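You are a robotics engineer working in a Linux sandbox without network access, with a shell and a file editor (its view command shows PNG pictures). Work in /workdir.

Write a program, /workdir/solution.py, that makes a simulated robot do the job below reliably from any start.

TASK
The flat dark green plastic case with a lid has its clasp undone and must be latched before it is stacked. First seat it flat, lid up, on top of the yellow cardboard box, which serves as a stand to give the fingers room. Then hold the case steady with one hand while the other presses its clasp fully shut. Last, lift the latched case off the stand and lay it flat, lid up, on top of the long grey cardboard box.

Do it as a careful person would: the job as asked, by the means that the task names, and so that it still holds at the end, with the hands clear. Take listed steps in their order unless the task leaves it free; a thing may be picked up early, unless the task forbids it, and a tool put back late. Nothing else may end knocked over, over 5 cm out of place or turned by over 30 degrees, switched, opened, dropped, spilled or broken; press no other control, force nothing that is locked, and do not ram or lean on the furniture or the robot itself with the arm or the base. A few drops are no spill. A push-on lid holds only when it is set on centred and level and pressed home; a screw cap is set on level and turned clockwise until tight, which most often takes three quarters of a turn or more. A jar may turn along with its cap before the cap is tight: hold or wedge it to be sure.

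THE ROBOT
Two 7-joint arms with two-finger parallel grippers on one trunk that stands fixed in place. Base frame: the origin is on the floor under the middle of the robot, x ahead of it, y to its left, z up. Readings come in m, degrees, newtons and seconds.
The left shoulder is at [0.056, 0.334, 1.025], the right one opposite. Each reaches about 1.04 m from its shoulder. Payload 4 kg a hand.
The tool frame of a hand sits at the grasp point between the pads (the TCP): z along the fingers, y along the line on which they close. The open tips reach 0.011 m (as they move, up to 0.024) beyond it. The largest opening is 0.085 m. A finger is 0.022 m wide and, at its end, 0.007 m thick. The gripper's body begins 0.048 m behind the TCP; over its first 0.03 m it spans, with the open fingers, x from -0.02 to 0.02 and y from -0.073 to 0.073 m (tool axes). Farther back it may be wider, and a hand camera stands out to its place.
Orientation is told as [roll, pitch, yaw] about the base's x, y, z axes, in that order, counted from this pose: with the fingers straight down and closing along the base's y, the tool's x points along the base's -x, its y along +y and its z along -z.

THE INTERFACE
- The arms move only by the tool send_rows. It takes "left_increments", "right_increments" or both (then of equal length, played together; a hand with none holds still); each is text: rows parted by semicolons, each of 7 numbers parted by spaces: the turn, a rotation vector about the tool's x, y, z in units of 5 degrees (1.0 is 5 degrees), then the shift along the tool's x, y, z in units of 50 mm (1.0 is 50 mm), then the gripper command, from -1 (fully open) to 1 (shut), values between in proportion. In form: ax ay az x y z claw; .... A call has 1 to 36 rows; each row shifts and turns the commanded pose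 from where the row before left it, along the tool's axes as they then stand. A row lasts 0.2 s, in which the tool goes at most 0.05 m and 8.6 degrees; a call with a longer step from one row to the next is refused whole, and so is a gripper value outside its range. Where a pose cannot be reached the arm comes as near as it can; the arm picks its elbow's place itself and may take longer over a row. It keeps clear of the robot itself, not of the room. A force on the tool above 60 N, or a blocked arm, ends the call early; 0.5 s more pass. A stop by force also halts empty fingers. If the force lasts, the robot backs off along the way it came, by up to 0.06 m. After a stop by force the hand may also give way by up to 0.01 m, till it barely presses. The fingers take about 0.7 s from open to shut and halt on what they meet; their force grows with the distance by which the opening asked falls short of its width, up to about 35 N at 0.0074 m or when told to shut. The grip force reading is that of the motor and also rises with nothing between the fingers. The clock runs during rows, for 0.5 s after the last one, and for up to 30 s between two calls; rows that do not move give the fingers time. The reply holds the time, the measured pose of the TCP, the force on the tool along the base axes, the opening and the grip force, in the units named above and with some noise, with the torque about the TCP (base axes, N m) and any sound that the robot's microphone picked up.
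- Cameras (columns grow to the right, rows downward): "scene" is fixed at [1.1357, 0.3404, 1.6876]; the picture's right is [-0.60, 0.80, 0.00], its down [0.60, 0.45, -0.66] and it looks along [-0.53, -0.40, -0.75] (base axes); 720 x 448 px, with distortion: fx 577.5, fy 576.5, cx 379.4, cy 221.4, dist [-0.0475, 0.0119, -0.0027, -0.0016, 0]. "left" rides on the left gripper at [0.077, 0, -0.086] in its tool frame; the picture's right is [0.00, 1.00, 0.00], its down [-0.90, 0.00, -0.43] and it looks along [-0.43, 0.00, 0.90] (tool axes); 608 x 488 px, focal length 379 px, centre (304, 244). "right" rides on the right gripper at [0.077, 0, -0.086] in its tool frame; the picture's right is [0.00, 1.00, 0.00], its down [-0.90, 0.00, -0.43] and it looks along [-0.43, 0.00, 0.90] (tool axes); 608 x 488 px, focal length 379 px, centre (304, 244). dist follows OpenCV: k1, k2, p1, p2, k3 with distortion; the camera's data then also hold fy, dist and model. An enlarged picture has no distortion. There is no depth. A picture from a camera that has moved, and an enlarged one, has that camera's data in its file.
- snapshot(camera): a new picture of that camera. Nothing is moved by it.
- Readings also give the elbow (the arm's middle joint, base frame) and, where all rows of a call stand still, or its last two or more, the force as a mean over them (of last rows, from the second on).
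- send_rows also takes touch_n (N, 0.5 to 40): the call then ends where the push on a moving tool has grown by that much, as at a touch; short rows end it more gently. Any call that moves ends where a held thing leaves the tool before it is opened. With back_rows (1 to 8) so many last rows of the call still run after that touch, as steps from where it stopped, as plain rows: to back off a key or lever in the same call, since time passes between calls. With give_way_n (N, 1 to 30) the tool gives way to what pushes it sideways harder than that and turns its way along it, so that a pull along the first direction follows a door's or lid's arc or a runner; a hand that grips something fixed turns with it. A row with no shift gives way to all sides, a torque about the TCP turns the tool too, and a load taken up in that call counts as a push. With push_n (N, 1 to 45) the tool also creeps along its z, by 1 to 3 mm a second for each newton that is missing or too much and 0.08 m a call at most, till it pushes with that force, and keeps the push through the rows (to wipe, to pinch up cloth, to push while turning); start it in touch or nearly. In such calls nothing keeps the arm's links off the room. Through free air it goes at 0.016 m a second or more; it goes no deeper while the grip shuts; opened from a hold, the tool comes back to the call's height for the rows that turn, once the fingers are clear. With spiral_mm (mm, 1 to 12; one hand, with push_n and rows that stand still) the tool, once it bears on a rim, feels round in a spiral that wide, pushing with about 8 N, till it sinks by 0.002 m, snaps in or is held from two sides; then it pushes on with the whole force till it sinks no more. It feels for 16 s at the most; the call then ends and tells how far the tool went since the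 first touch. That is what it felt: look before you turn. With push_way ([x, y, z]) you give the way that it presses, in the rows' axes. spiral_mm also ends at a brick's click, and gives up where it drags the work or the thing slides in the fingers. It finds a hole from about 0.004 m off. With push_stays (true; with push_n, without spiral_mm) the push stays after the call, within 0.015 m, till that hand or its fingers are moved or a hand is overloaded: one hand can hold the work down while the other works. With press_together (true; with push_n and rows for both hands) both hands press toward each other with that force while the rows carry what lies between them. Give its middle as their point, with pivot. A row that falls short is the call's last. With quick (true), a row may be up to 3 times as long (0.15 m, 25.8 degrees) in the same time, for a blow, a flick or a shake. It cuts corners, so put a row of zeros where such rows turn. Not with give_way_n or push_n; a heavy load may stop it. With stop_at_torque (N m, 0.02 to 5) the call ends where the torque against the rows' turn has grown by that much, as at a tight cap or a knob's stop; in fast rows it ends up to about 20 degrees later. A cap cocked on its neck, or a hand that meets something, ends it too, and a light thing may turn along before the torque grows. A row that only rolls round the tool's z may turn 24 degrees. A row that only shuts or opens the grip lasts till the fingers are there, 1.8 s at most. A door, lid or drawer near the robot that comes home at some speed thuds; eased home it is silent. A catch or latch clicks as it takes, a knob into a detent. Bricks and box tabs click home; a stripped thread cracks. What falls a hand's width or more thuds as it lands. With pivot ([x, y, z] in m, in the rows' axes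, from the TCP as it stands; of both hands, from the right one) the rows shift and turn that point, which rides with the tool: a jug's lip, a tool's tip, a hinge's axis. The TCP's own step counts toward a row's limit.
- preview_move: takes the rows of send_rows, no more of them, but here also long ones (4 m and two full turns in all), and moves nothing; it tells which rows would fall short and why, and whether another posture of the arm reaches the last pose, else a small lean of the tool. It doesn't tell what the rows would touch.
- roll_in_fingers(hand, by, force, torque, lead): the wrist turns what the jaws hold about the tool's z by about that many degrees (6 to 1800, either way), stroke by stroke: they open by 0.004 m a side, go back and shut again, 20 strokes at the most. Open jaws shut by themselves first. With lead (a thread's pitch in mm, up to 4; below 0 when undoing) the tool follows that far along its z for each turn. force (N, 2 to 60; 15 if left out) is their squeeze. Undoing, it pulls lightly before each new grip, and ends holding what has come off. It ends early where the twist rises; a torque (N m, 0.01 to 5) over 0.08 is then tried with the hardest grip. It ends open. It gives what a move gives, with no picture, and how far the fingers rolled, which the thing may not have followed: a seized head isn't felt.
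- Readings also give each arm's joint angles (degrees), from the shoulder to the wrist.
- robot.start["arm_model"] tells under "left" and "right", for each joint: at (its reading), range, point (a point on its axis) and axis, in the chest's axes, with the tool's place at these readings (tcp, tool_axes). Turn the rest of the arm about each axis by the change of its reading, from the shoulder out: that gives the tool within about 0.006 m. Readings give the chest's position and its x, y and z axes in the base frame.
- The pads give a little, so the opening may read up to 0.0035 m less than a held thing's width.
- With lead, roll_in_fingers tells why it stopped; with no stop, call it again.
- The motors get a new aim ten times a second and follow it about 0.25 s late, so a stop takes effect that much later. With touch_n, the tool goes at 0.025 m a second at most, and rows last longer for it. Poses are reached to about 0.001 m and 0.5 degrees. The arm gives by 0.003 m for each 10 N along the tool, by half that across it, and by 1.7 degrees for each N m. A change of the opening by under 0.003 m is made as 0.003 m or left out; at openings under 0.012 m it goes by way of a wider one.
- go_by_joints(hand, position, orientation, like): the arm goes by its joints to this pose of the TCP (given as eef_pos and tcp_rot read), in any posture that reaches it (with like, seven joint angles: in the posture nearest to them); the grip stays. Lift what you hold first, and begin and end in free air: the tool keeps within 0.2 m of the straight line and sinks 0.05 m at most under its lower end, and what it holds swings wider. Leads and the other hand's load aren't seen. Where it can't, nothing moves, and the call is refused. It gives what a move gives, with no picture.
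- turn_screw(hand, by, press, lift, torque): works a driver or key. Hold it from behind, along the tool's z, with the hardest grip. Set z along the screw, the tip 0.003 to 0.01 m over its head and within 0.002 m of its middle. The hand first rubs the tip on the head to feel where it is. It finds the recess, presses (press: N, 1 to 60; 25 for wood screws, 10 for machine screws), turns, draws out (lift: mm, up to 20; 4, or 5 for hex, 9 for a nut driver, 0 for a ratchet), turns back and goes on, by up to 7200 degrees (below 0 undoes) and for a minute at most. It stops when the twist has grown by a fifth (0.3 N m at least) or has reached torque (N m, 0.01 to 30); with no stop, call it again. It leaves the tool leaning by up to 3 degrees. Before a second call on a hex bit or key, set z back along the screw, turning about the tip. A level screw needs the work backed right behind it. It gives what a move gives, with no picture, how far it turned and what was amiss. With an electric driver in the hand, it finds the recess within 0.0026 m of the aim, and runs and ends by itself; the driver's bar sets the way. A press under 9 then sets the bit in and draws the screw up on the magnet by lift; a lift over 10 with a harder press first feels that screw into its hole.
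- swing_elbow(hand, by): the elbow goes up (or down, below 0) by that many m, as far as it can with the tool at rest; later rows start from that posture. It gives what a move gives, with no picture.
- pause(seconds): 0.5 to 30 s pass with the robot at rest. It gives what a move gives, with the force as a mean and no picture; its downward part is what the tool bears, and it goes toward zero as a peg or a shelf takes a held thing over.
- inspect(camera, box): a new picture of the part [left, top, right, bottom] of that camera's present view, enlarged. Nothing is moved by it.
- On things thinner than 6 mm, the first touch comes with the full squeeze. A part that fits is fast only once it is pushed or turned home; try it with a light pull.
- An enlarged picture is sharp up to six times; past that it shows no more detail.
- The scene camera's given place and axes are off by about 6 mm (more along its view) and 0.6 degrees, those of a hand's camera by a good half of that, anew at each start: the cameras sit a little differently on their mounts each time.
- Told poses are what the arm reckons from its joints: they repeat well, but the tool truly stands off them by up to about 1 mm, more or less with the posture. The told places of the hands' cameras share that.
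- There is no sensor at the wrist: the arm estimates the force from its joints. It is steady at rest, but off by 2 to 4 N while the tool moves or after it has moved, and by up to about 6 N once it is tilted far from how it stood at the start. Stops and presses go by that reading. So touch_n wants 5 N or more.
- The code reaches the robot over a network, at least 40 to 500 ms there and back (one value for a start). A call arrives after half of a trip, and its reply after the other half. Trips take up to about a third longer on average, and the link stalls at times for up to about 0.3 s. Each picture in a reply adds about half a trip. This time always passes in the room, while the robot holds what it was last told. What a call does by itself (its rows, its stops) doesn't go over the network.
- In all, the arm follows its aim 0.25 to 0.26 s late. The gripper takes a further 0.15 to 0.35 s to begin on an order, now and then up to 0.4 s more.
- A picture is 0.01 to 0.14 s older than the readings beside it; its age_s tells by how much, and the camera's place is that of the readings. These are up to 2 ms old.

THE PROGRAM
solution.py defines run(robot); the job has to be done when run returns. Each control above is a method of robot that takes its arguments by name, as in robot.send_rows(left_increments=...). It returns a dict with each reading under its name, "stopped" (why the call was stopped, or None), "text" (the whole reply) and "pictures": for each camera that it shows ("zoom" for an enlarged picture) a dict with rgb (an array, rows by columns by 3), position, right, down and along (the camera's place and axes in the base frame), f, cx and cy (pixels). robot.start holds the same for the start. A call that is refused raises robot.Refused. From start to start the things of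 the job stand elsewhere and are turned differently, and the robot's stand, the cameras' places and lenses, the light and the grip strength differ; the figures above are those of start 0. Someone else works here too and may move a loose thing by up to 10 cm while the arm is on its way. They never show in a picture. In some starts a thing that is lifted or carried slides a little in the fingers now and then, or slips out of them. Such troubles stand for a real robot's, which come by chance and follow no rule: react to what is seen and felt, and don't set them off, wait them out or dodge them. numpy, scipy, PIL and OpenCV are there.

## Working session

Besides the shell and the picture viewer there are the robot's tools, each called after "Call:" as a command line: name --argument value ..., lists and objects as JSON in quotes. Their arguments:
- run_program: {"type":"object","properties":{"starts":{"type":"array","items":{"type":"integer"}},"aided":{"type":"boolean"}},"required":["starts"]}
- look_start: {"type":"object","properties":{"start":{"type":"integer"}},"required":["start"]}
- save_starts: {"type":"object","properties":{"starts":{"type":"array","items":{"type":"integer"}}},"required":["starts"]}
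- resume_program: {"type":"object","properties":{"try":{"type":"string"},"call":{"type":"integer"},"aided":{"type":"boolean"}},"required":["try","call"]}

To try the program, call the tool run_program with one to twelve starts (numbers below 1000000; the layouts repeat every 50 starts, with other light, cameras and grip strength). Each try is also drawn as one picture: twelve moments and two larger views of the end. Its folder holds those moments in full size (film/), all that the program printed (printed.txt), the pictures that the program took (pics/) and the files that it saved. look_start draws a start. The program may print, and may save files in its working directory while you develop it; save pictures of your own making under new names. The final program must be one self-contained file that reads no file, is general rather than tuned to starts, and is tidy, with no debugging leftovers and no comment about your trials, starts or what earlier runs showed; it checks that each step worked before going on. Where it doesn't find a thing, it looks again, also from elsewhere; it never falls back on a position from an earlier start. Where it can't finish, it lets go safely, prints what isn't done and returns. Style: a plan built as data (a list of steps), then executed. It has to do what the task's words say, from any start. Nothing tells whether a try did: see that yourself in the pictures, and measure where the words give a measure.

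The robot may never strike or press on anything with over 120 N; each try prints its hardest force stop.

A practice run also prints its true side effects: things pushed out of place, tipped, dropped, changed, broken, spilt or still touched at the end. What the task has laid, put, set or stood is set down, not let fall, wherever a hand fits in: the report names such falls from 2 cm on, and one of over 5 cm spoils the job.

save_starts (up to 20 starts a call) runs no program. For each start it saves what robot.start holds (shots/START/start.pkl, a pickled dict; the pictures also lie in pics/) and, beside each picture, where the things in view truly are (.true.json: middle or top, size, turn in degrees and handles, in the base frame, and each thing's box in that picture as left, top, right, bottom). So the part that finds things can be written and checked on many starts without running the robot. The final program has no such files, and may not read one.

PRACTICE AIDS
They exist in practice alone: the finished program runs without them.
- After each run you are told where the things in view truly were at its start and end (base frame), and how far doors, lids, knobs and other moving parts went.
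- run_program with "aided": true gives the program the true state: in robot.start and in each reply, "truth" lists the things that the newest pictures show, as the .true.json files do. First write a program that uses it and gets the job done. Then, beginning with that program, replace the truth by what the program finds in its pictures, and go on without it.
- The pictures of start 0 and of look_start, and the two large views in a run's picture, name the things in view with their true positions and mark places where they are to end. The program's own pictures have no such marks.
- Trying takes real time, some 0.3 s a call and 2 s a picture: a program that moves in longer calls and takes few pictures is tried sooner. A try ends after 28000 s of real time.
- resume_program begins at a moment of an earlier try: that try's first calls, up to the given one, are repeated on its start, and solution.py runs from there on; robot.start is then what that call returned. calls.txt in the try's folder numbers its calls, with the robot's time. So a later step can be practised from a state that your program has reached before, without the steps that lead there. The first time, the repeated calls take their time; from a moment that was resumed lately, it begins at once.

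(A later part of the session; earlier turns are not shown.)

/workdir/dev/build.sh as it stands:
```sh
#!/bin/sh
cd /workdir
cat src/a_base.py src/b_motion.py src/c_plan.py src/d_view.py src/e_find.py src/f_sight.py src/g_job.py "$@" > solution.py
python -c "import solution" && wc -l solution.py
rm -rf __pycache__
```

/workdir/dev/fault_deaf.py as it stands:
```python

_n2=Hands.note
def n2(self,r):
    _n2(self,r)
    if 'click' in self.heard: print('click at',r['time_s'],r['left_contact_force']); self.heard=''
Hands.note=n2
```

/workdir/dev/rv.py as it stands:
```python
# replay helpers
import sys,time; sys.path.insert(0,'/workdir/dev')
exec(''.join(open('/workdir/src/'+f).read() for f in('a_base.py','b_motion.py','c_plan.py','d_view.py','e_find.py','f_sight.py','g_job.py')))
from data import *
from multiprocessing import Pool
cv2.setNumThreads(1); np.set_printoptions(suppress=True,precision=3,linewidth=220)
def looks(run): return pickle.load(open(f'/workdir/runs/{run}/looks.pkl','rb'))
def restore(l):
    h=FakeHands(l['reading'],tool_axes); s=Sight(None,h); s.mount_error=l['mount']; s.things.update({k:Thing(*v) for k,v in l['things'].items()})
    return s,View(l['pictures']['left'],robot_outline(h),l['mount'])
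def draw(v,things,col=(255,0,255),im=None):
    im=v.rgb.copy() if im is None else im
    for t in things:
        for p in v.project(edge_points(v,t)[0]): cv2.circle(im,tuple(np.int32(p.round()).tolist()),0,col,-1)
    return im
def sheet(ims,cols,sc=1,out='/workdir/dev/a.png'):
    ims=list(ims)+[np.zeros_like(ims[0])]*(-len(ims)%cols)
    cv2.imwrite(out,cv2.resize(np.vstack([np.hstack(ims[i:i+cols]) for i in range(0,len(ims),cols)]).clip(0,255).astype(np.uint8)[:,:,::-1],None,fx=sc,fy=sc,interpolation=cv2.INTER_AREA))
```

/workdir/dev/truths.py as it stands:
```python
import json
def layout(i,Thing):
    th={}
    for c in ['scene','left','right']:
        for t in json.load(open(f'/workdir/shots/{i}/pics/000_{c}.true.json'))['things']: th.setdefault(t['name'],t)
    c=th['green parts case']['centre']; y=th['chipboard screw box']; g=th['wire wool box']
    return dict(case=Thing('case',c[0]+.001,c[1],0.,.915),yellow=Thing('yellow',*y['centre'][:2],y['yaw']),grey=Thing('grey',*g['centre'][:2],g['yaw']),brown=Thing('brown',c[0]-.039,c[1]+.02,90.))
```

```bash
cd /workdir && head -30 dev/c4.py; timeout 560 python dev/c4.py 2>&1 | tail -20 | cut -c1-200
```

```text
exec(open('dev/rv.py').read())
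from truths import layout
from c1 import all_runs
import re
def one(item):
    st,run=item; L=looks(run); T=layout(st%50,Thing); out=[]
    txt=open(f'runs/{run}/log.txt').read().split('view ')[1:]
    for i,l in enumerate(L):
        if st==7305 and 0<i<13: continue
        s,v=restore(l); m=re.search(r'case seen \(array\(\[(.*?), *(.*?)\]\), np.float64\((.*?)\), (?:np.float64\()?([\d.]+)',txt[i])
        if i==0:
            ok=s.spot_lying_case(v); r=s.spot_boxes(v)
            out.append(('first',st,ok,ok and round(np.linalg.norm(s.things['case'].xy-T['case'].xy)*1e3,1),ok and round(s.things['case'].yaw),{k:round(np.linalg.norm(s.things[k].xy-T[k].xy)*1e3) if k in s.things else None for k in BOXES}))
        elif i==1:
            s.things.clear(); ok=s.spot_lying_case(v); r=s.spot_boxes(v)
            out.append(('second',st,ok,{k:round(np.linalg.norm(s.things[k].xy-T[k].xy)*1e3) if k in s.things else None for k in ('yellow','grey')},'tub' in s.things))
        elif m:
            x,y,yaw,foot=map(float,m.groups()); r=s.spot(v,'case',foot); c=s.things['case']
            if r!=SEEN or np.hypot(c.x-x,c.y-y)>.002 or abs(wrap(c.yaw-yaw))>2: out.append(('diff',st,i,r,c,(x,y,yaw)))
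            else: out.append(('same',))
    return out
if __name__=='__main__':
    R=sum(Pool(2).map(one,all_runs().items()),[])
    print(sum(r[0]=='same' for r in R),'same')
    for r in R:
        if r[0]=='diff' or r[0]=='first' and (not r[2] or r[3]>8 or abs(r[4])>2 or any(v is None and k=='yellow' or v and v>20 for k,v in r[5].items())) or r[0]=='second' and (r[2] or r[3]['grey'] is None or not r[4] or any(v and v>20 for v in r[3].values())): print(r)
1589 same
('second', 115, False, {'yellow': None, 'grey': None}, True)
('first', 127, True, np.float64(7.3), 0, {'yellow': 14, 'grey': 25, 'brown': 6})
('first', 128, True, np.float64(10.4), 0, {'yellow': 11, 'grey': 13, 'brown': 11})
('diff', 105, 34, 'seen', Thing(name='case', x=np.float64(0.6756190369499397), y=np.float64(-0.11351266047769598), yaw=np.float64(-86.39999999999999), foot=0.921), (0.6747, -0.0985, -86.9))
('first', 108, True, np.float64(6.2), 0, {'yellow': 8, 'grey': 8, 'brown': 48})
('first', 70011, True, np.float64(8.3), 0, {'yellow': 11, 'grey': 18, 'brown': 8})
('second', 1265, False, {'yellow': None, 'grey': None}, True)
('second', 340017, False, {'yellow': None, 'grey': None}, True)
('diff', 55523, 29, 'seen', Thing(name='case', x=np.float64(0.752378517807019), y=np.float64(-0.280888477904847), yaw=np.float64(4.800000000000011), foot=0.985), (0.7525, -0.2788, 3.4))
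('first', 7305, True, np.float64(142.3), -60, {'yellow': 4, 'grey': 7, 'brown': None})
('first', 152, True, np.float64(11.0), 0, {'yellow': 13, 'grey': 20, 'brown': 6})
('diff', 155, 28, 'seen', Thing(name='case', x=np.float64(0.6629144993459573), y=np.float64(-0.13294335625190365), yaw=np.float64(-33.400000000000006), foot=1.013), (0.6674, -0.135, -28.6))
('first', 177, True, np.float64(11.2), -1, {'yellow': 13, 'grey': 15, 'brown': 11})
```

```bash
cd /workdir && cp -r src dev/src_v4 && dev/build.sh dev/log.py dev/fault_deaf.py
```

```text
1411 solution.py
```

Call:
run_program --starts '[209]' --aided true

```text
start 209: the program ran to its end; ended at 541 s after 286 calls; force stops 0; side effects: none; picture: runs/039_start209/film.png
truly, at the start (base frame, m): green parts case middle [0.719, 0.215, 0.93], turned -90.0 degrees; chipboard screw box middle [0.693, -0.059, 0.89], turned 101.0 degrees; green case clasp middle [0.655, 0.215, 0.949], turned to 70.0 degrees (shut 0.0, open 80.0); wire wool box middle [0.71, -0.322, 0.891], turned -100.0 degrees; coach bolt box middle [0.68, 0.235, 0.887], turned -90.0 degrees; green case lid middle [0.72, 0.215, 0.95], turned to -0.0 degrees (shut 0.0, open 170.0); big nut middle [0.65, 0.53, 0.864], turned -50.0 degrees; long bolt middle [0.692, 0.581, 0.865], turned 20.0 degrees; big nut middle [0.742, 0.555, 0.864], turned -70.0 degrees; big nut middle [0.76, 0.535, 0.864], turned -90.0 degrees; wire brush middle [0.856, 0.32, 0.88], turned -88.0 degrees
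truly, at the end (base frame, m): green parts case middle [0.687, -0.066, 0.935], turned -173.0 degrees; chipboard screw box middle [0.698, -0.057, 0.89], turned 101.0 degrees; green case clasp middle [0.681, -0.011, 0.945], turned to -0.0 degrees (shut 0.0, open 80.0); wire wool box middle [0.71, -0.322, 0.891], turned -100.0 degrees; coach bolt box middle [0.68, 0.235, 0.887], turned -90.0 degrees; big nut middle [0.65, 0.53, 0.864], turned -50.0 degrees; green case lid middle [0.688, -0.067, 0.955], turned to -0.0 degrees (shut 0.0, open 170.0); wire brush middle [0.856, 0.32, 0.88], turned -88.0 degrees; big nut middle [0.76, 0.535, 0.864], turned -90.0 degrees; big nut middle [0.742, 0.555, 0.864], turned -70.0 degrees; long bolt middle [0.692, 0.581, 0.865], turned 20.0 degrees; long bolt middle [0.798, 0.567, 0.865], turned -98.0 degrees; cross screwdriver middle [0.875, -0.33, 0.875], turned 98.0 degrees; long bolt middle [0.747, 0.618, 0.865], turned -138.0 degrees
truly, parts that move: green case clasp turns from 0 (shut) to 80 (open) degrees: 70 at the start, -0 to 70 on the way, -0 at the end; green case lid turns from 0 (shut) to 170 (open) degrees: -0 at the start, -0 to -0 on the way, -0 at the end; bracket bolt turns from 0 (shut) to 200 (open) degrees: 0 at the start, 0 to 0 on the way, 0 at the end; started nail slides from 0 (shut) to 24 (open) mm: 0 at the start, 0 to 0 on the way, 0 at the end; left workbench drawer slides from 0 (shut) to 544 (open) mm: 0 at the start, 0 to 0 on the way, 0 at the end; ultrasonic bath power button slides from 0 (shut) to 2 (open) mm: -0 at the start, -0 to -0 on the way, -0 at the end; started screw turns from 0 (shut) to 1656 (open) degrees: 0 at the start, 0 to 0 on the way, 0 at the end; right workbench drawer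 slides from 0 (shut) to 544 (open) mm: 0 at the start, 0 to 0 on the way, 0 at the end
TILT 76.4 8
seen moved 76.4 9 case [0.719 0.213] 0 -> [0.71  0.217] 7
click at 134.8 [-6.6, 10.0, 0.6]
Trying to latch the clasp: the clasp did not take.
TRUE MOVE 275.1 yellow [ 0.693 -0.059] [ 0.698 -0.057]
seen moved 275.1 35 case [ 0.681 -0.065] -87 -> [ 0.676 -0.087] -90
Trying to latch the clasp: the clasp did not take.
seen moved 398.4 50 case [ 0.686 -0.06 ] -78 -> [ 0.684 -0.073] -80
Trying to latch the clasp: the clasp did not take.
Trying to latch the clasp: the clasp did not take.
Not done: latch the clasp; lay the case on the grey box.
mount n15 [-1.  -0.7  7.4]; g[-32 -72  15] c0.9; rest0.6; g[ 32 -63  82] c0.1; g[ 32 -63  82] c0.1; press yaw -38 False; g[ 24 -63  82] c0.2; rest0.8; g[ 32 -63  82] c0.1; g[ 32 -63  82] c0.1; press yaw -87 False; g[-32 -66  68] c0.0; rest0.6; g[ 36 -66 135] c0.3; g[ 36 -66 135] c0.3; press yaw -78 False; g[ 36 -66 135] c0.2; rest0.6; g[ 36 -66 135] c0.2; g[ 36 -66 135] c0.2; press yaw -80 False
66 views cpu 66 {'case': (7.7, 4.2), 'yellow': (2.3, 1.0), 'grey': (3.5, 1.0), 'brown': (1.9, 0.4)}
```

```bash
cd /workdir && cat dev/build.sh && dev/build.sh && wc -l solution.py && sed -n 1,420p solution.py
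```

```text
#!/bin/sh
cd /workdir
cat src/a_base.py src/b_motion.py src/c_plan.py src/d_view.py src/e_find.py src/f_sight.py src/g_job.py "$@" > solution.py
python -c "import solution" && wc -l solution.py
rm -rf __pycache__
1339 solution.py
1339 solution.py
"""Latch the green case on the yellow box, then stack it on the long grey box.

The case is wider than the jaws, so the right hand pinches it level, one finger
on the lid and one under an overhang. The left hand is the eye and the presser.
"""
from dataclasses import dataclass, replace

import cv2
import numpy as np
from scipy.optimize import least_squares
from scipy.spatial.transform import Rotation

# ---------------------------------------------------------------- the things

BENCH_Z = 0.86
UP = np.array([0.0, 0.0, 1.0])
# Length along the thing's own x, along its y, and height. The case's x runs from clasp to hinge.
SIZES = {
    "case": (0.105, 0.170, 0.040),
    "yellow": (0.140, 0.090, 0.060),
    "grey": (0.190, 0.085, 0.062),
    "brown": (0.130, 0.080, 0.055),
    "tub": (0.120, 0.090, 0.070),
    "bench": (1.0, 4.0, BENCH_Z),  # only its front edge matters
}
LABELS = {"case": "green case", "yellow": "yellow box", "grey": "grey box", "brown": "brown box"}
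BOXES = ("yellow", "grey", "brown")  # the case begins on the brown one
STAND, STACK = "yellow", "grey"
CLASP_PIVOT = np.array([-0.054, 0.0, 0.035])  # from the middle of the case's underside


class Trouble(Exception):
    """A step did not work."""


def turn_z(degrees):
    return Rotation.from_euler("z", degrees, degrees=True).as_matrix()


def turned(xy, degrees):
    """Points [..., 2] turned about the origin; the angles broadcast."""
    c, s = np.cos(np.radians(degrees)), np.sin(np.radians(degrees))
    xy = np.asarray(xy, float)
    return np.stack([c * xy[..., 0] - s * xy[..., 1], s * xy[..., 0] + c * xy[..., 1]], -1)


def wrap(degrees, period=360.0):
    return (degrees + period / 2) % period - period / 2


@dataclass(frozen=True)
class Thing:
    """An upright block: its middle on the plan, its turn and the height of its underside."""
    name: str
    x: float
    y: float
    yaw: float
    foot: float = BENCH_Z

    @property
    def xy(self):
        return np.array([self.x, self.y])

    @property
    def half(self):
        return np.array(SIZES[self.name][:2]) / 2

    @property
    def top(self):
        return self.foot + SIZES[self.name][2]

    def to_base(self, points):
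        return np.asarray(points) @ turn_z(self.yaw).T + [self.x, self.y, self.foot]

    def inside_by(self, xy):
        """How far points lie inside the thing's outline (below 0: outside)."""
        return (self.half - np.abs(turned(xy - self.xy, -self.yaw))).min(-1)


# ---------------------------------------------------------------- moving the hands

TOOL_DOWN = np.diag([-1.0, 1.0, -1.0])
CAMERA_MOUNT = np.array([0.077, 0.0, -0.086])
CAMERA_LEAN = 25.4
WIDE, ROOMY, SHUT = 0.085, 0.064, 0.0
SHOULDERS = {"left": np.array([0.056, 0.334, 1.025]), "right": np.array([0.056, -0.334, 1.025])}
WRIST_TO_TCP = 0.31
LEAST_SPAN = 0.31  # from shoulder to wrist
ELBOW_ROOM = 0.18  # between the right elbow and the left hand
POSTURES = {"left": [-25, 16, -5, 86, -60, 72, 95], "right": [5, 10, 6, 114, 9, -34, 82]}
STILL = (np.zeros(3), np.zeros(3))


def tool_axes(roll, pitch, yaw):
    return Rotation.from_euler("xyz", [roll, pitch, yaw], degrees=True).as_matrix() @ TOOL_DOWN


def level_axes(heading):
    """Fingers level and one above the other, the camera on their left."""
    return tool_axes(90, 0, heading - 90)


def leaning_axes(heading, lean):
    """Fingers leaning forward from straight down, the camera on top."""
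    return tool_axes(0, lean, 180 + heading)


def heading_of(axes):
    return np.degrees(np.arctan2(axes[1, 2], axes[0, 2]))


def wrist_span(hand, position, axes):
    return np.linalg.norm(position - WRIST_TO_TCP * axes[:, 2] - SHOULDERS[hand])


def angle_between(axes_a, axes_b):
    return np.degrees(Rotation.from_matrix(axes_a.T @ axes_b).magnitude())


def leg_rows(hand, position, axes, end, end_axes, speed):
    """Rows for one leg: straight, eased in and out, but bent so that the wrist stays clear of the shoulder."""
    turn = Rotation.from_matrix(axes.T @ end_axes).as_rotvec()

    def poses(shares):
        all_axes = axes @ Rotation.from_rotvec(shares[:, None] * turn).as_matrix()
        places = position + shares[:, None] * (end - position)
        arm = places - WRIST_TO_TCP * all_axes[:, :, 2] - SHOULDERS[hand]
        span = np.linalg.norm(arm, axis=1)
        lack = np.maximum(0.0, min(LEAST_SPAN, span[0], span[-1]) - span)
        return places + lack[:, None] * arm * [1, 1, 0] / np.linalg.norm(arm[:, :2], axis=1, keepdims=True), all_axes

    fine = np.linspace(0, 1, 61)
    effort = np.maximum(np.linalg.norm(np.diff(poses(fine)[0], axis=0), axis=1) / (0.2 * speed),
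                        np.degrees(np.linalg.norm(turn)) / 60 / min(7.5, 45 * speed)) + 1e-9
    lengths = np.ones(int(np.ceil(effort.sum() + 0.8 * (effort.sum() > 3))))
    if effort.sum() > 3:
        lengths[[0, -1]] = 0.6
    done = np.append(0, np.cumsum(lengths)) / lengths.sum()
    places, all_axes = poses(np.interp(done, np.append(0, np.cumsum(effort)) / effort.sum(), fine))
    return [(Rotation.from_matrix(a.T @ b).as_rotvec(degrees=True), a.T @ step)
            for a, b, step in zip(all_axes, all_axes[1:], np.diff(places, axis=0))]


class Hands:
    """Turns poses in the base frame into rows, and keeps the newest readings."""

    def __init__(self, robot):
        self.robot = robot
        self.reading = robot.start
        self.aim = {hand: self.pose(hand) for hand in ("left", "right")}
        self.asked_opening = {"left": WIDE, "right": WIDE}
        self.heard = ""

    def pose(self, hand):
        return np.array(self.reading[hand + "_eef_pos"], float), tool_axes(*self.reading[hand + "_tcp_rot"])

    def opening(self, hand):
        return self.reading[hand + "_grip_width"]

    def force(self, hand):
        return np.array(self.reading[hand + "_contact_force"], float)

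    def note(self, reply):
        self.reading = reply
        self.heard += " ".join(line for line in reply["text"].splitlines() if line.startswith("heard"))

    def send(self, rows, **options):
        """Plays each hand's rows of (turn in degrees, shift in m), in its tool's axes. True if none was cut short."""
        lines = {}
        for hand, steps in rows.items():
            claw = 1 - 2 * self.asked_opening[hand] / WIDE
            lines[hand] = [" ".join(f"{v:.5f}" for v in (*turn / 5, *shift / 0.05, claw)) for turn, shift in steps]
        for first in range(0, max(map(len, lines.values())), 36):
            texts = {hand + "_increments": "; ".join(text[first:first + 36]) for hand, text in lines.items()}
            self.note(self.robot.send_rows(**texts, **options))
            if self.reading["stopped"] or "out of reach" in self.reading["text"]:
                self.aim.update({hand: self.pose(hand) for hand in rows})
                return False
        return True

    def move(self, hand, *places, axes=None, speed=0.2, rest=0, loaded=False, **options):
        """Goes from place to place, turning to the axes on the first leg. True if it was not cut short."""
        if hand == "right":
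            self.make_room()
        rows = []
        for place in places:
            position, now = self.aim[hand]
            self.aim[hand] = (np.asarray(place, float), now if axes is None else axes)
            rows += leg_rows(hand, position, now, *self.aim[hand], speed)
        position, now = self.aim[hand]
        whole = self.send({hand: rows + [STILL] * rest}, **options)
        reached, reached_axes = self.pose(hand)
        if not loaded and (np.linalg.norm(reached - position) > 0.003 or angle_between(reached_axes, now) > 1.5):
            self.aim[hand] = (reached, reached_axes)
        return whole

    def make_room(self):
        """Draws the left hand away from the right elbow, which swings ahead as the right hand sinks."""
        position, axes = self.pose("left")
        ways = position - np.linspace(0, WRIST_TO_TCP, 9)[:, None] * axes[:, 2] - self.reading["right_elbow"]
        way = min(ways, key=np.linalg.norm)
        if np.linalg.norm(way) < ELBOW_ROOM:
            level = way * [1, 1, 0] / np.linalg.norm(way[:2])
            self.move("left", position + (ELBOW_ROOM + 0.03 - np.linalg.norm(way)) * level)

    def take_posture(self, hand, position, axes):
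        """Brings the arm, in free air, to this pose with its joints in the middle of their ranges."""
        turn = Rotation.from_matrix(axes @ TOOL_DOWN.T).as_euler("xyz", degrees=True)
        try:
            self.note(self.robot.go_by_joints(hand=hand, position=list(position), orientation=turn.tolist(),
                                              like=POSTURES[hand]))
            self.aim[hand] = self.pose(hand)
        except self.robot.Refused:
            self.move(hand, position, axes=axes)

    def shift_both(self, left, right, count=1):
        """Shifts both hands at once, in so many rows, and lets them settle."""
        rows = {}
        for hand, way in (("left", left), ("right", right)):
            position, axes = self.aim[hand]
            self.aim[hand] = (position + way, axes)
            rows[hand] = [(np.zeros(3), axes.T @ way / count)] * count + [STILL] * 2
        return self.send(rows)

    def go(self, hand, *places, **options):
        """A move that has to arrive."""
        self.move(hand, *places, **options)
        if np.linalg.norm(self.pose(hand)[0] - places[-1]) > 0.003 and not self.reading["stopped"]:
            self.move(hand, places[-1], **options)
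        position, axes = self.pose(hand)
        short = np.linalg.norm(position - places[-1])
        if short > 0.005 or angle_between(axes, options.get("axes", axes)) > 3:
            why = self.reading["stopped"] or "out of reach"
            raise Trouble(f"the {hand} hand stopped {short * 1000:.0f} mm short ({why})")

    def set_opening(self, hand, opening):
        self.asked_opening[hand] = opening
        self.send({hand: [STILL] * 2})


# ---------------------------------------------------------------- where to grip, where to set down

# Outline of the level right hand on the plan: (rear, front, right, left) from the TCP.
# The rear ends include the way on which it comes in and goes out.
BACK_OFF = 0.085
FINGER = [(-0.10, 0.022, -0.011, 0.011), (-0.10, -0.005, -0.014, 0.014), (-0.18, -0.022, -0.020, 0.020)]
LINKS = [(-0.18, -0.025, -0.020, 0.020)]  # they would meet the case before the pads do
BODY = [(-0.36, -0.095, -0.036, 0.036), (-0.25, -0.135, 0.0, 0.085), (-0.44, -0.260, -0.056, 0.056)]
FITTINGS = [(-0.20, -0.078, -0.056, 0.0), (-0.20, -0.077, 0.0, 0.100)]
CLASP_ZONE = (np.array([-0.066, 0.0]), np.array([0.014, 0.020]))
PRESS_HEADING = -70.0  # the left hand cannot press while turned further to the right
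PRESS_ZONES = [(np.array([-0.075, 0.0]), np.array([0.035, 0.030])),  # the left fingers
               (np.array([-0.105, 0.0]), np.array([0.035, 0.075]))]  # their knuckles
SEATING_ANEW = 8.0  # the cost of taking the case up once more to turn it


def gap(xy_a, yaw_a, half_a, xy_b, yaw_b, half_b):
    """Clearance between rectangles, by separating axes (below 0: they overlap)."""
    c, s = np.abs(np.cos(np.radians(yaw_a - yaw_b))), np.abs(np.sin(np.radians(yaw_a - yaw_b)))
    best = -np.inf
    for yaw, own, other in ((yaw_a, half_a, half_b), (yaw_b, half_b, half_a)):
        d = np.abs(turned(xy_b - xy_a, -yaw))
        best = np.maximum(best, d[..., 0] - own[0] - c * other[0] - s * other[1])
        best = np.maximum(best, d[..., 1] - own[1] - s * other[0] - c * other[1])
    return best


def case_gap(xy, yaw, box):
    """Clearance on the plan between a box and the case, if that lies so."""
    return gap(xy, yaw, np.array(SIZES["case"][:2]) / 2, box.xy, box.yaw, box.half)


def parts_gap(parts, tcp, heading, xy, yaw, half):
    """Least clearance between parts of the hand and one rectangle."""
    least = np.inf
    for rear, front, right, left in parts:
        middle = tcp + turned([(rear + front) / 2, (right + left) / 2], heading)
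        least = np.minimum(least, gap(middle, heading, ((front - rear) / 2, (left - right) / 2), xy, yaw, half))
    return least


def hand_gap(tcp, heading, z, boxes):
    """Least clearance between the level hand and the boxes."""
    least = np.full(np.shape(heading), np.inf)
    for box in boxes:
        parts = FINGER + BODY + (FITTINGS if z - box.top < 0.0195 else [])
        least = np.minimum(least, parts_gap(parts, tcp, heading, box.xy, box.yaw, box.half))
    return least


def reach_cost(tcp, heading):
    """0 where the level right hand is at ease, rising to 1 at the end of its reach."""
    cost = np.maximum(0.0, (np.abs(wrap(heading - 10)) - 45) / 25)
    for back in (WRIST_TO_TCP, WRIST_TO_TCP + BACK_OFF):
        wrist = tcp - turned([back, 0.0], heading) - SHOULDERS["right"][:2]
        span = np.hypot(np.linalg.norm(wrist, axis=-1), 0.06)
        cost = np.maximum(cost, np.maximum((span - 0.66) / 0.045, (0.33 - span) / 0.04))
    return cost


def pad_cover(grips):
    """The share of the pads that lies on the flat of the case."""
    case = Thing("case", 0.0, 0.0, 0.0)
    points = [(along, across) for along in np.linspace(-0.013, 0.021, 6) for across in (-0.009, 0.0, 0.009)]
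    inside = np.array([case.inside_by(grips[..., :2] + turned(p, grips[..., 2])) for p in points])
    return np.clip(inside / 0.008, 0, 1).mean(0)


def make_grips():
    """Pinches that suit the case alone: rows of TCP x, y and heading in the case's frame."""
    x, y, a = np.meshgrid(np.arange(-0.044, 0.0441, 0.004), np.arange(-0.078, 0.0781, 0.003),
                          np.arange(-180, 180, 7.5), indexing="ij")
    xy, a = np.stack([x.ravel(), y.ravel()], -1), a.ravel()
    case = Thing("case", 0.0, 0.0, 0.0)
    good = parts_gap(LINKS + BODY + FITTINGS, xy, a, case.xy, 0.0, case.half) > -0.0005
    good &= parts_gap(FINGER + BODY + FITTINGS, xy, a, CLASP_ZONE[0], 0.0, CLASP_ZONE[1]) > 0.002
    grips = np.column_stack([xy[good], a[good]])
    return grips[pad_cover(grips) > 0.66]


GRIPS = make_grips()


def shortfall(value, wanted, least):
    """0 from the wanted value up, rising steeply, and prohibitive under the least one."""
    return 4 * (np.maximum(0.0, wanted - value) / (wanted - least)) ** 2 + 100 * (value < least)


def carry_cost(grips):
    """The case's weight should hang straight ahead of the fingers, on well covered pads."""
    aside, cover = np.abs(turned(grips[..., :2], -grips[..., 2])[..., 1]), pad_cover(grips)
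    return (aside / 0.08) ** 2 + ((1 - cover) / 0.25) ** 2 + 2 * shortfall(cover, 0.83, 0.66)


def twist_cost(grips):
    """Lever by which a press on the clasp, aimed toward the pinch, twists the case in the fingers."""
    lever = np.abs(grips[..., 1]) - 0.004 - 0.4 * (grips[..., 0] + 0.058)
    crowded = sum(parts_gap(FINGER + BODY + FITTINGS, grips[..., :2], grips[..., 2], middle, 0.0, half) < 0
                  for middle, half in PRESS_ZONES)
    return (np.maximum(0.0, lever - 0.022) / 0.012) ** 2 + ((1 - pad_cover(grips)) / 0.25) ** 2 + 100 * crowded


def hand_cost(case_xy, case_yaw, z, grips, boxes):
    """Cost of having the hand at these pinches of a case that lies so; all broadcast."""
    tcp, heading = case_xy + turned(grips[..., :2], case_yaw), case_yaw + grips[..., 2]
    heading = np.broadcast_to(heading, tcp.shape[:-1])
    reach = reach_cost(tcp, heading)
    return shortfall(hand_gap(tcp, heading, z, boxes), 0.011, 0.002) + 2 * reach ** 2 + 100 * (reach > 1)


def spots_on(box):
    """Places for the case's middle on a box, with the cost of lying off its middle."""
    x, y = np.meshgrid(np.arange(-0.08, 0.0801, 0.004), np.arange(-0.032, 0.0321, 0.004))
    offset = np.stack([x.ravel(), y.ravel()], -1)
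    xy = box.xy + turned(offset, box.yaw)
    margin = box.inside_by(xy)
    cost = shortfall(margin, 0.036, 0.014) + (np.linalg.norm(offset, axis=-1) / 0.05) ** 2
    return xy[margin >= 0.014], cost[margin >= 0.014]


def rest_costs(box, boxes, grip):
    """Every way to set the case, held so, on one of the boxes: middles, turns and costs."""
    (spots, spot_cost), yaws = spots_on(box), np.arange(-70.0, 81.0, 5.0) - grip[2]
    xy, yaw = np.repeat(spots, len(yaws), axis=0), np.tile(yaws, len(spots))
    cost = np.repeat(spot_cost, len(yaws)) + hand_cost(xy, yaw, box.top + 0.02, grip, boxes)
    cost += sum(shortfall(case_gap(xy, yaw, other), 0.015, 0.003) for other in boxes if other.name != box.name)
    return xy, yaw, cost


def press_cost(case_yaw):
    """The left hand presses best where the clasp faces it."""
    yaw = wrap(case_yaw)
    return (np.maximum(0.0, yaw) / 15) ** 2 + shortfall(yaw, PRESS_HEADING, PRESS_HEADING - 35) / 2


def choose_rest(box, boxes, grip):
    """Best place on the box for the held case; on the stand, one that allows a firm hold for the press."""
    xy, yaw, cost = rest_costs(box, boxes, grip)
    if box.name == STAND:
        anew = SEATING_ANEW + np.abs(wrap(yaw + 50)) / 45
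        keep = np.argsort(cost + np.minimum(press_cost(yaw), anew))[:600]
        xy, yaw, cost, anew = xy[keep], yaw[keep], cost[keep], anew[keep]
        holds = GRIPS[(GRIPS[:, 1] < 0) & (GRIPS[:, 2] % 15 == 0) & (np.abs(GRIPS[:, 2] - 90) < 46)]
        holds = holds[twist_cost(holds) < SEATING_ANEW]
        hold_cost = hand_cost(xy[:, None], yaw[:, None], box.top + 0.02, holds[None], boxes)
        cost = cost + np.minimum(press_cost(yaw) + (hold_cost + twist_cost(holds)).min(1), anew)
    i = np.argmin(cost)
    return Thing("case", *xy[i], wrap(yaw[i]), box.top), cost[i]


def choose_grip(case, boxes, own_cost, bound_for=None):
    """Best pinch of the case as it lies; with bound_for, one with which it can be set on that box."""
    cost = hand_cost(case.xy, case.yaw, case.foot + 0.02, GRIPS, boxes) + own_cost(GRIPS)
    if bound_for is None:
        return GRIPS[np.argmin(cost)], cost.min()
    options = []
    for angle in np.unique(GRIPS[cost < cost.min() + 3, 2]):
        i = np.argmin(np.where(GRIPS[:, 2] == angle, cost, np.inf))
        options.append((cost[i] + choose_rest(bound_for, boxes, GRIPS[i])[1], cost[i], i))
    _, own, i = min(options)
    return GRIPS[i], own


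def choose_push(case, box, boxes, bench):
    """Shortest push on its raised end that takes a leaning case off the box: the finger's start, end and cost."""
    angle, length = map(np.ravel, np.meshgrid(np.arange(-180, 180, 10), np.arange(0.01, 0.121, 0.004)))
    ways = turned([1.0, 0.0], angle)
    goals = case.xy + length[:, None] * ways
    contacts = case.xy - ways / (np.abs(turned(ways, -case.yaw)) / case.half).max(1, keepdims=True)
    cost = length / 0.05 + shortfall(case_gap(goals, case.yaw, box), 0.016, 0.006)
    cost += shortfall(box.inside_by(contacts), 0.0, -0.03) + shortfall(bench.inside_by(goals), 0.06, 0.03)
    cost += sum(shortfall(case_gap(goals, case.yaw, other), 0.0, -0.04) for other in boxes if other.name != box.name)
    i = np.argmin(cost)
    return contacts[i] - 0.035 * ways[i], contacts[i] + (length[i] - 0.008) * ways[i], cost[i]


def choose_slide(case, boxes, bench):
    """Best place at the bench's edge to which the case can be slid, straight past the boxes, to be pinched there."""
    inside, y, turn = np.meshgrid([0.020, 0.028, 0.036], np.arange(-0.12, 0.121, 0.012), np.arange(-90, 91, 7.5))
    xy, turn = np.stack([bench.x - bench.half[0] + inside.ravel(), case.y + y.ravel()], -1), turn.ravel()
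```

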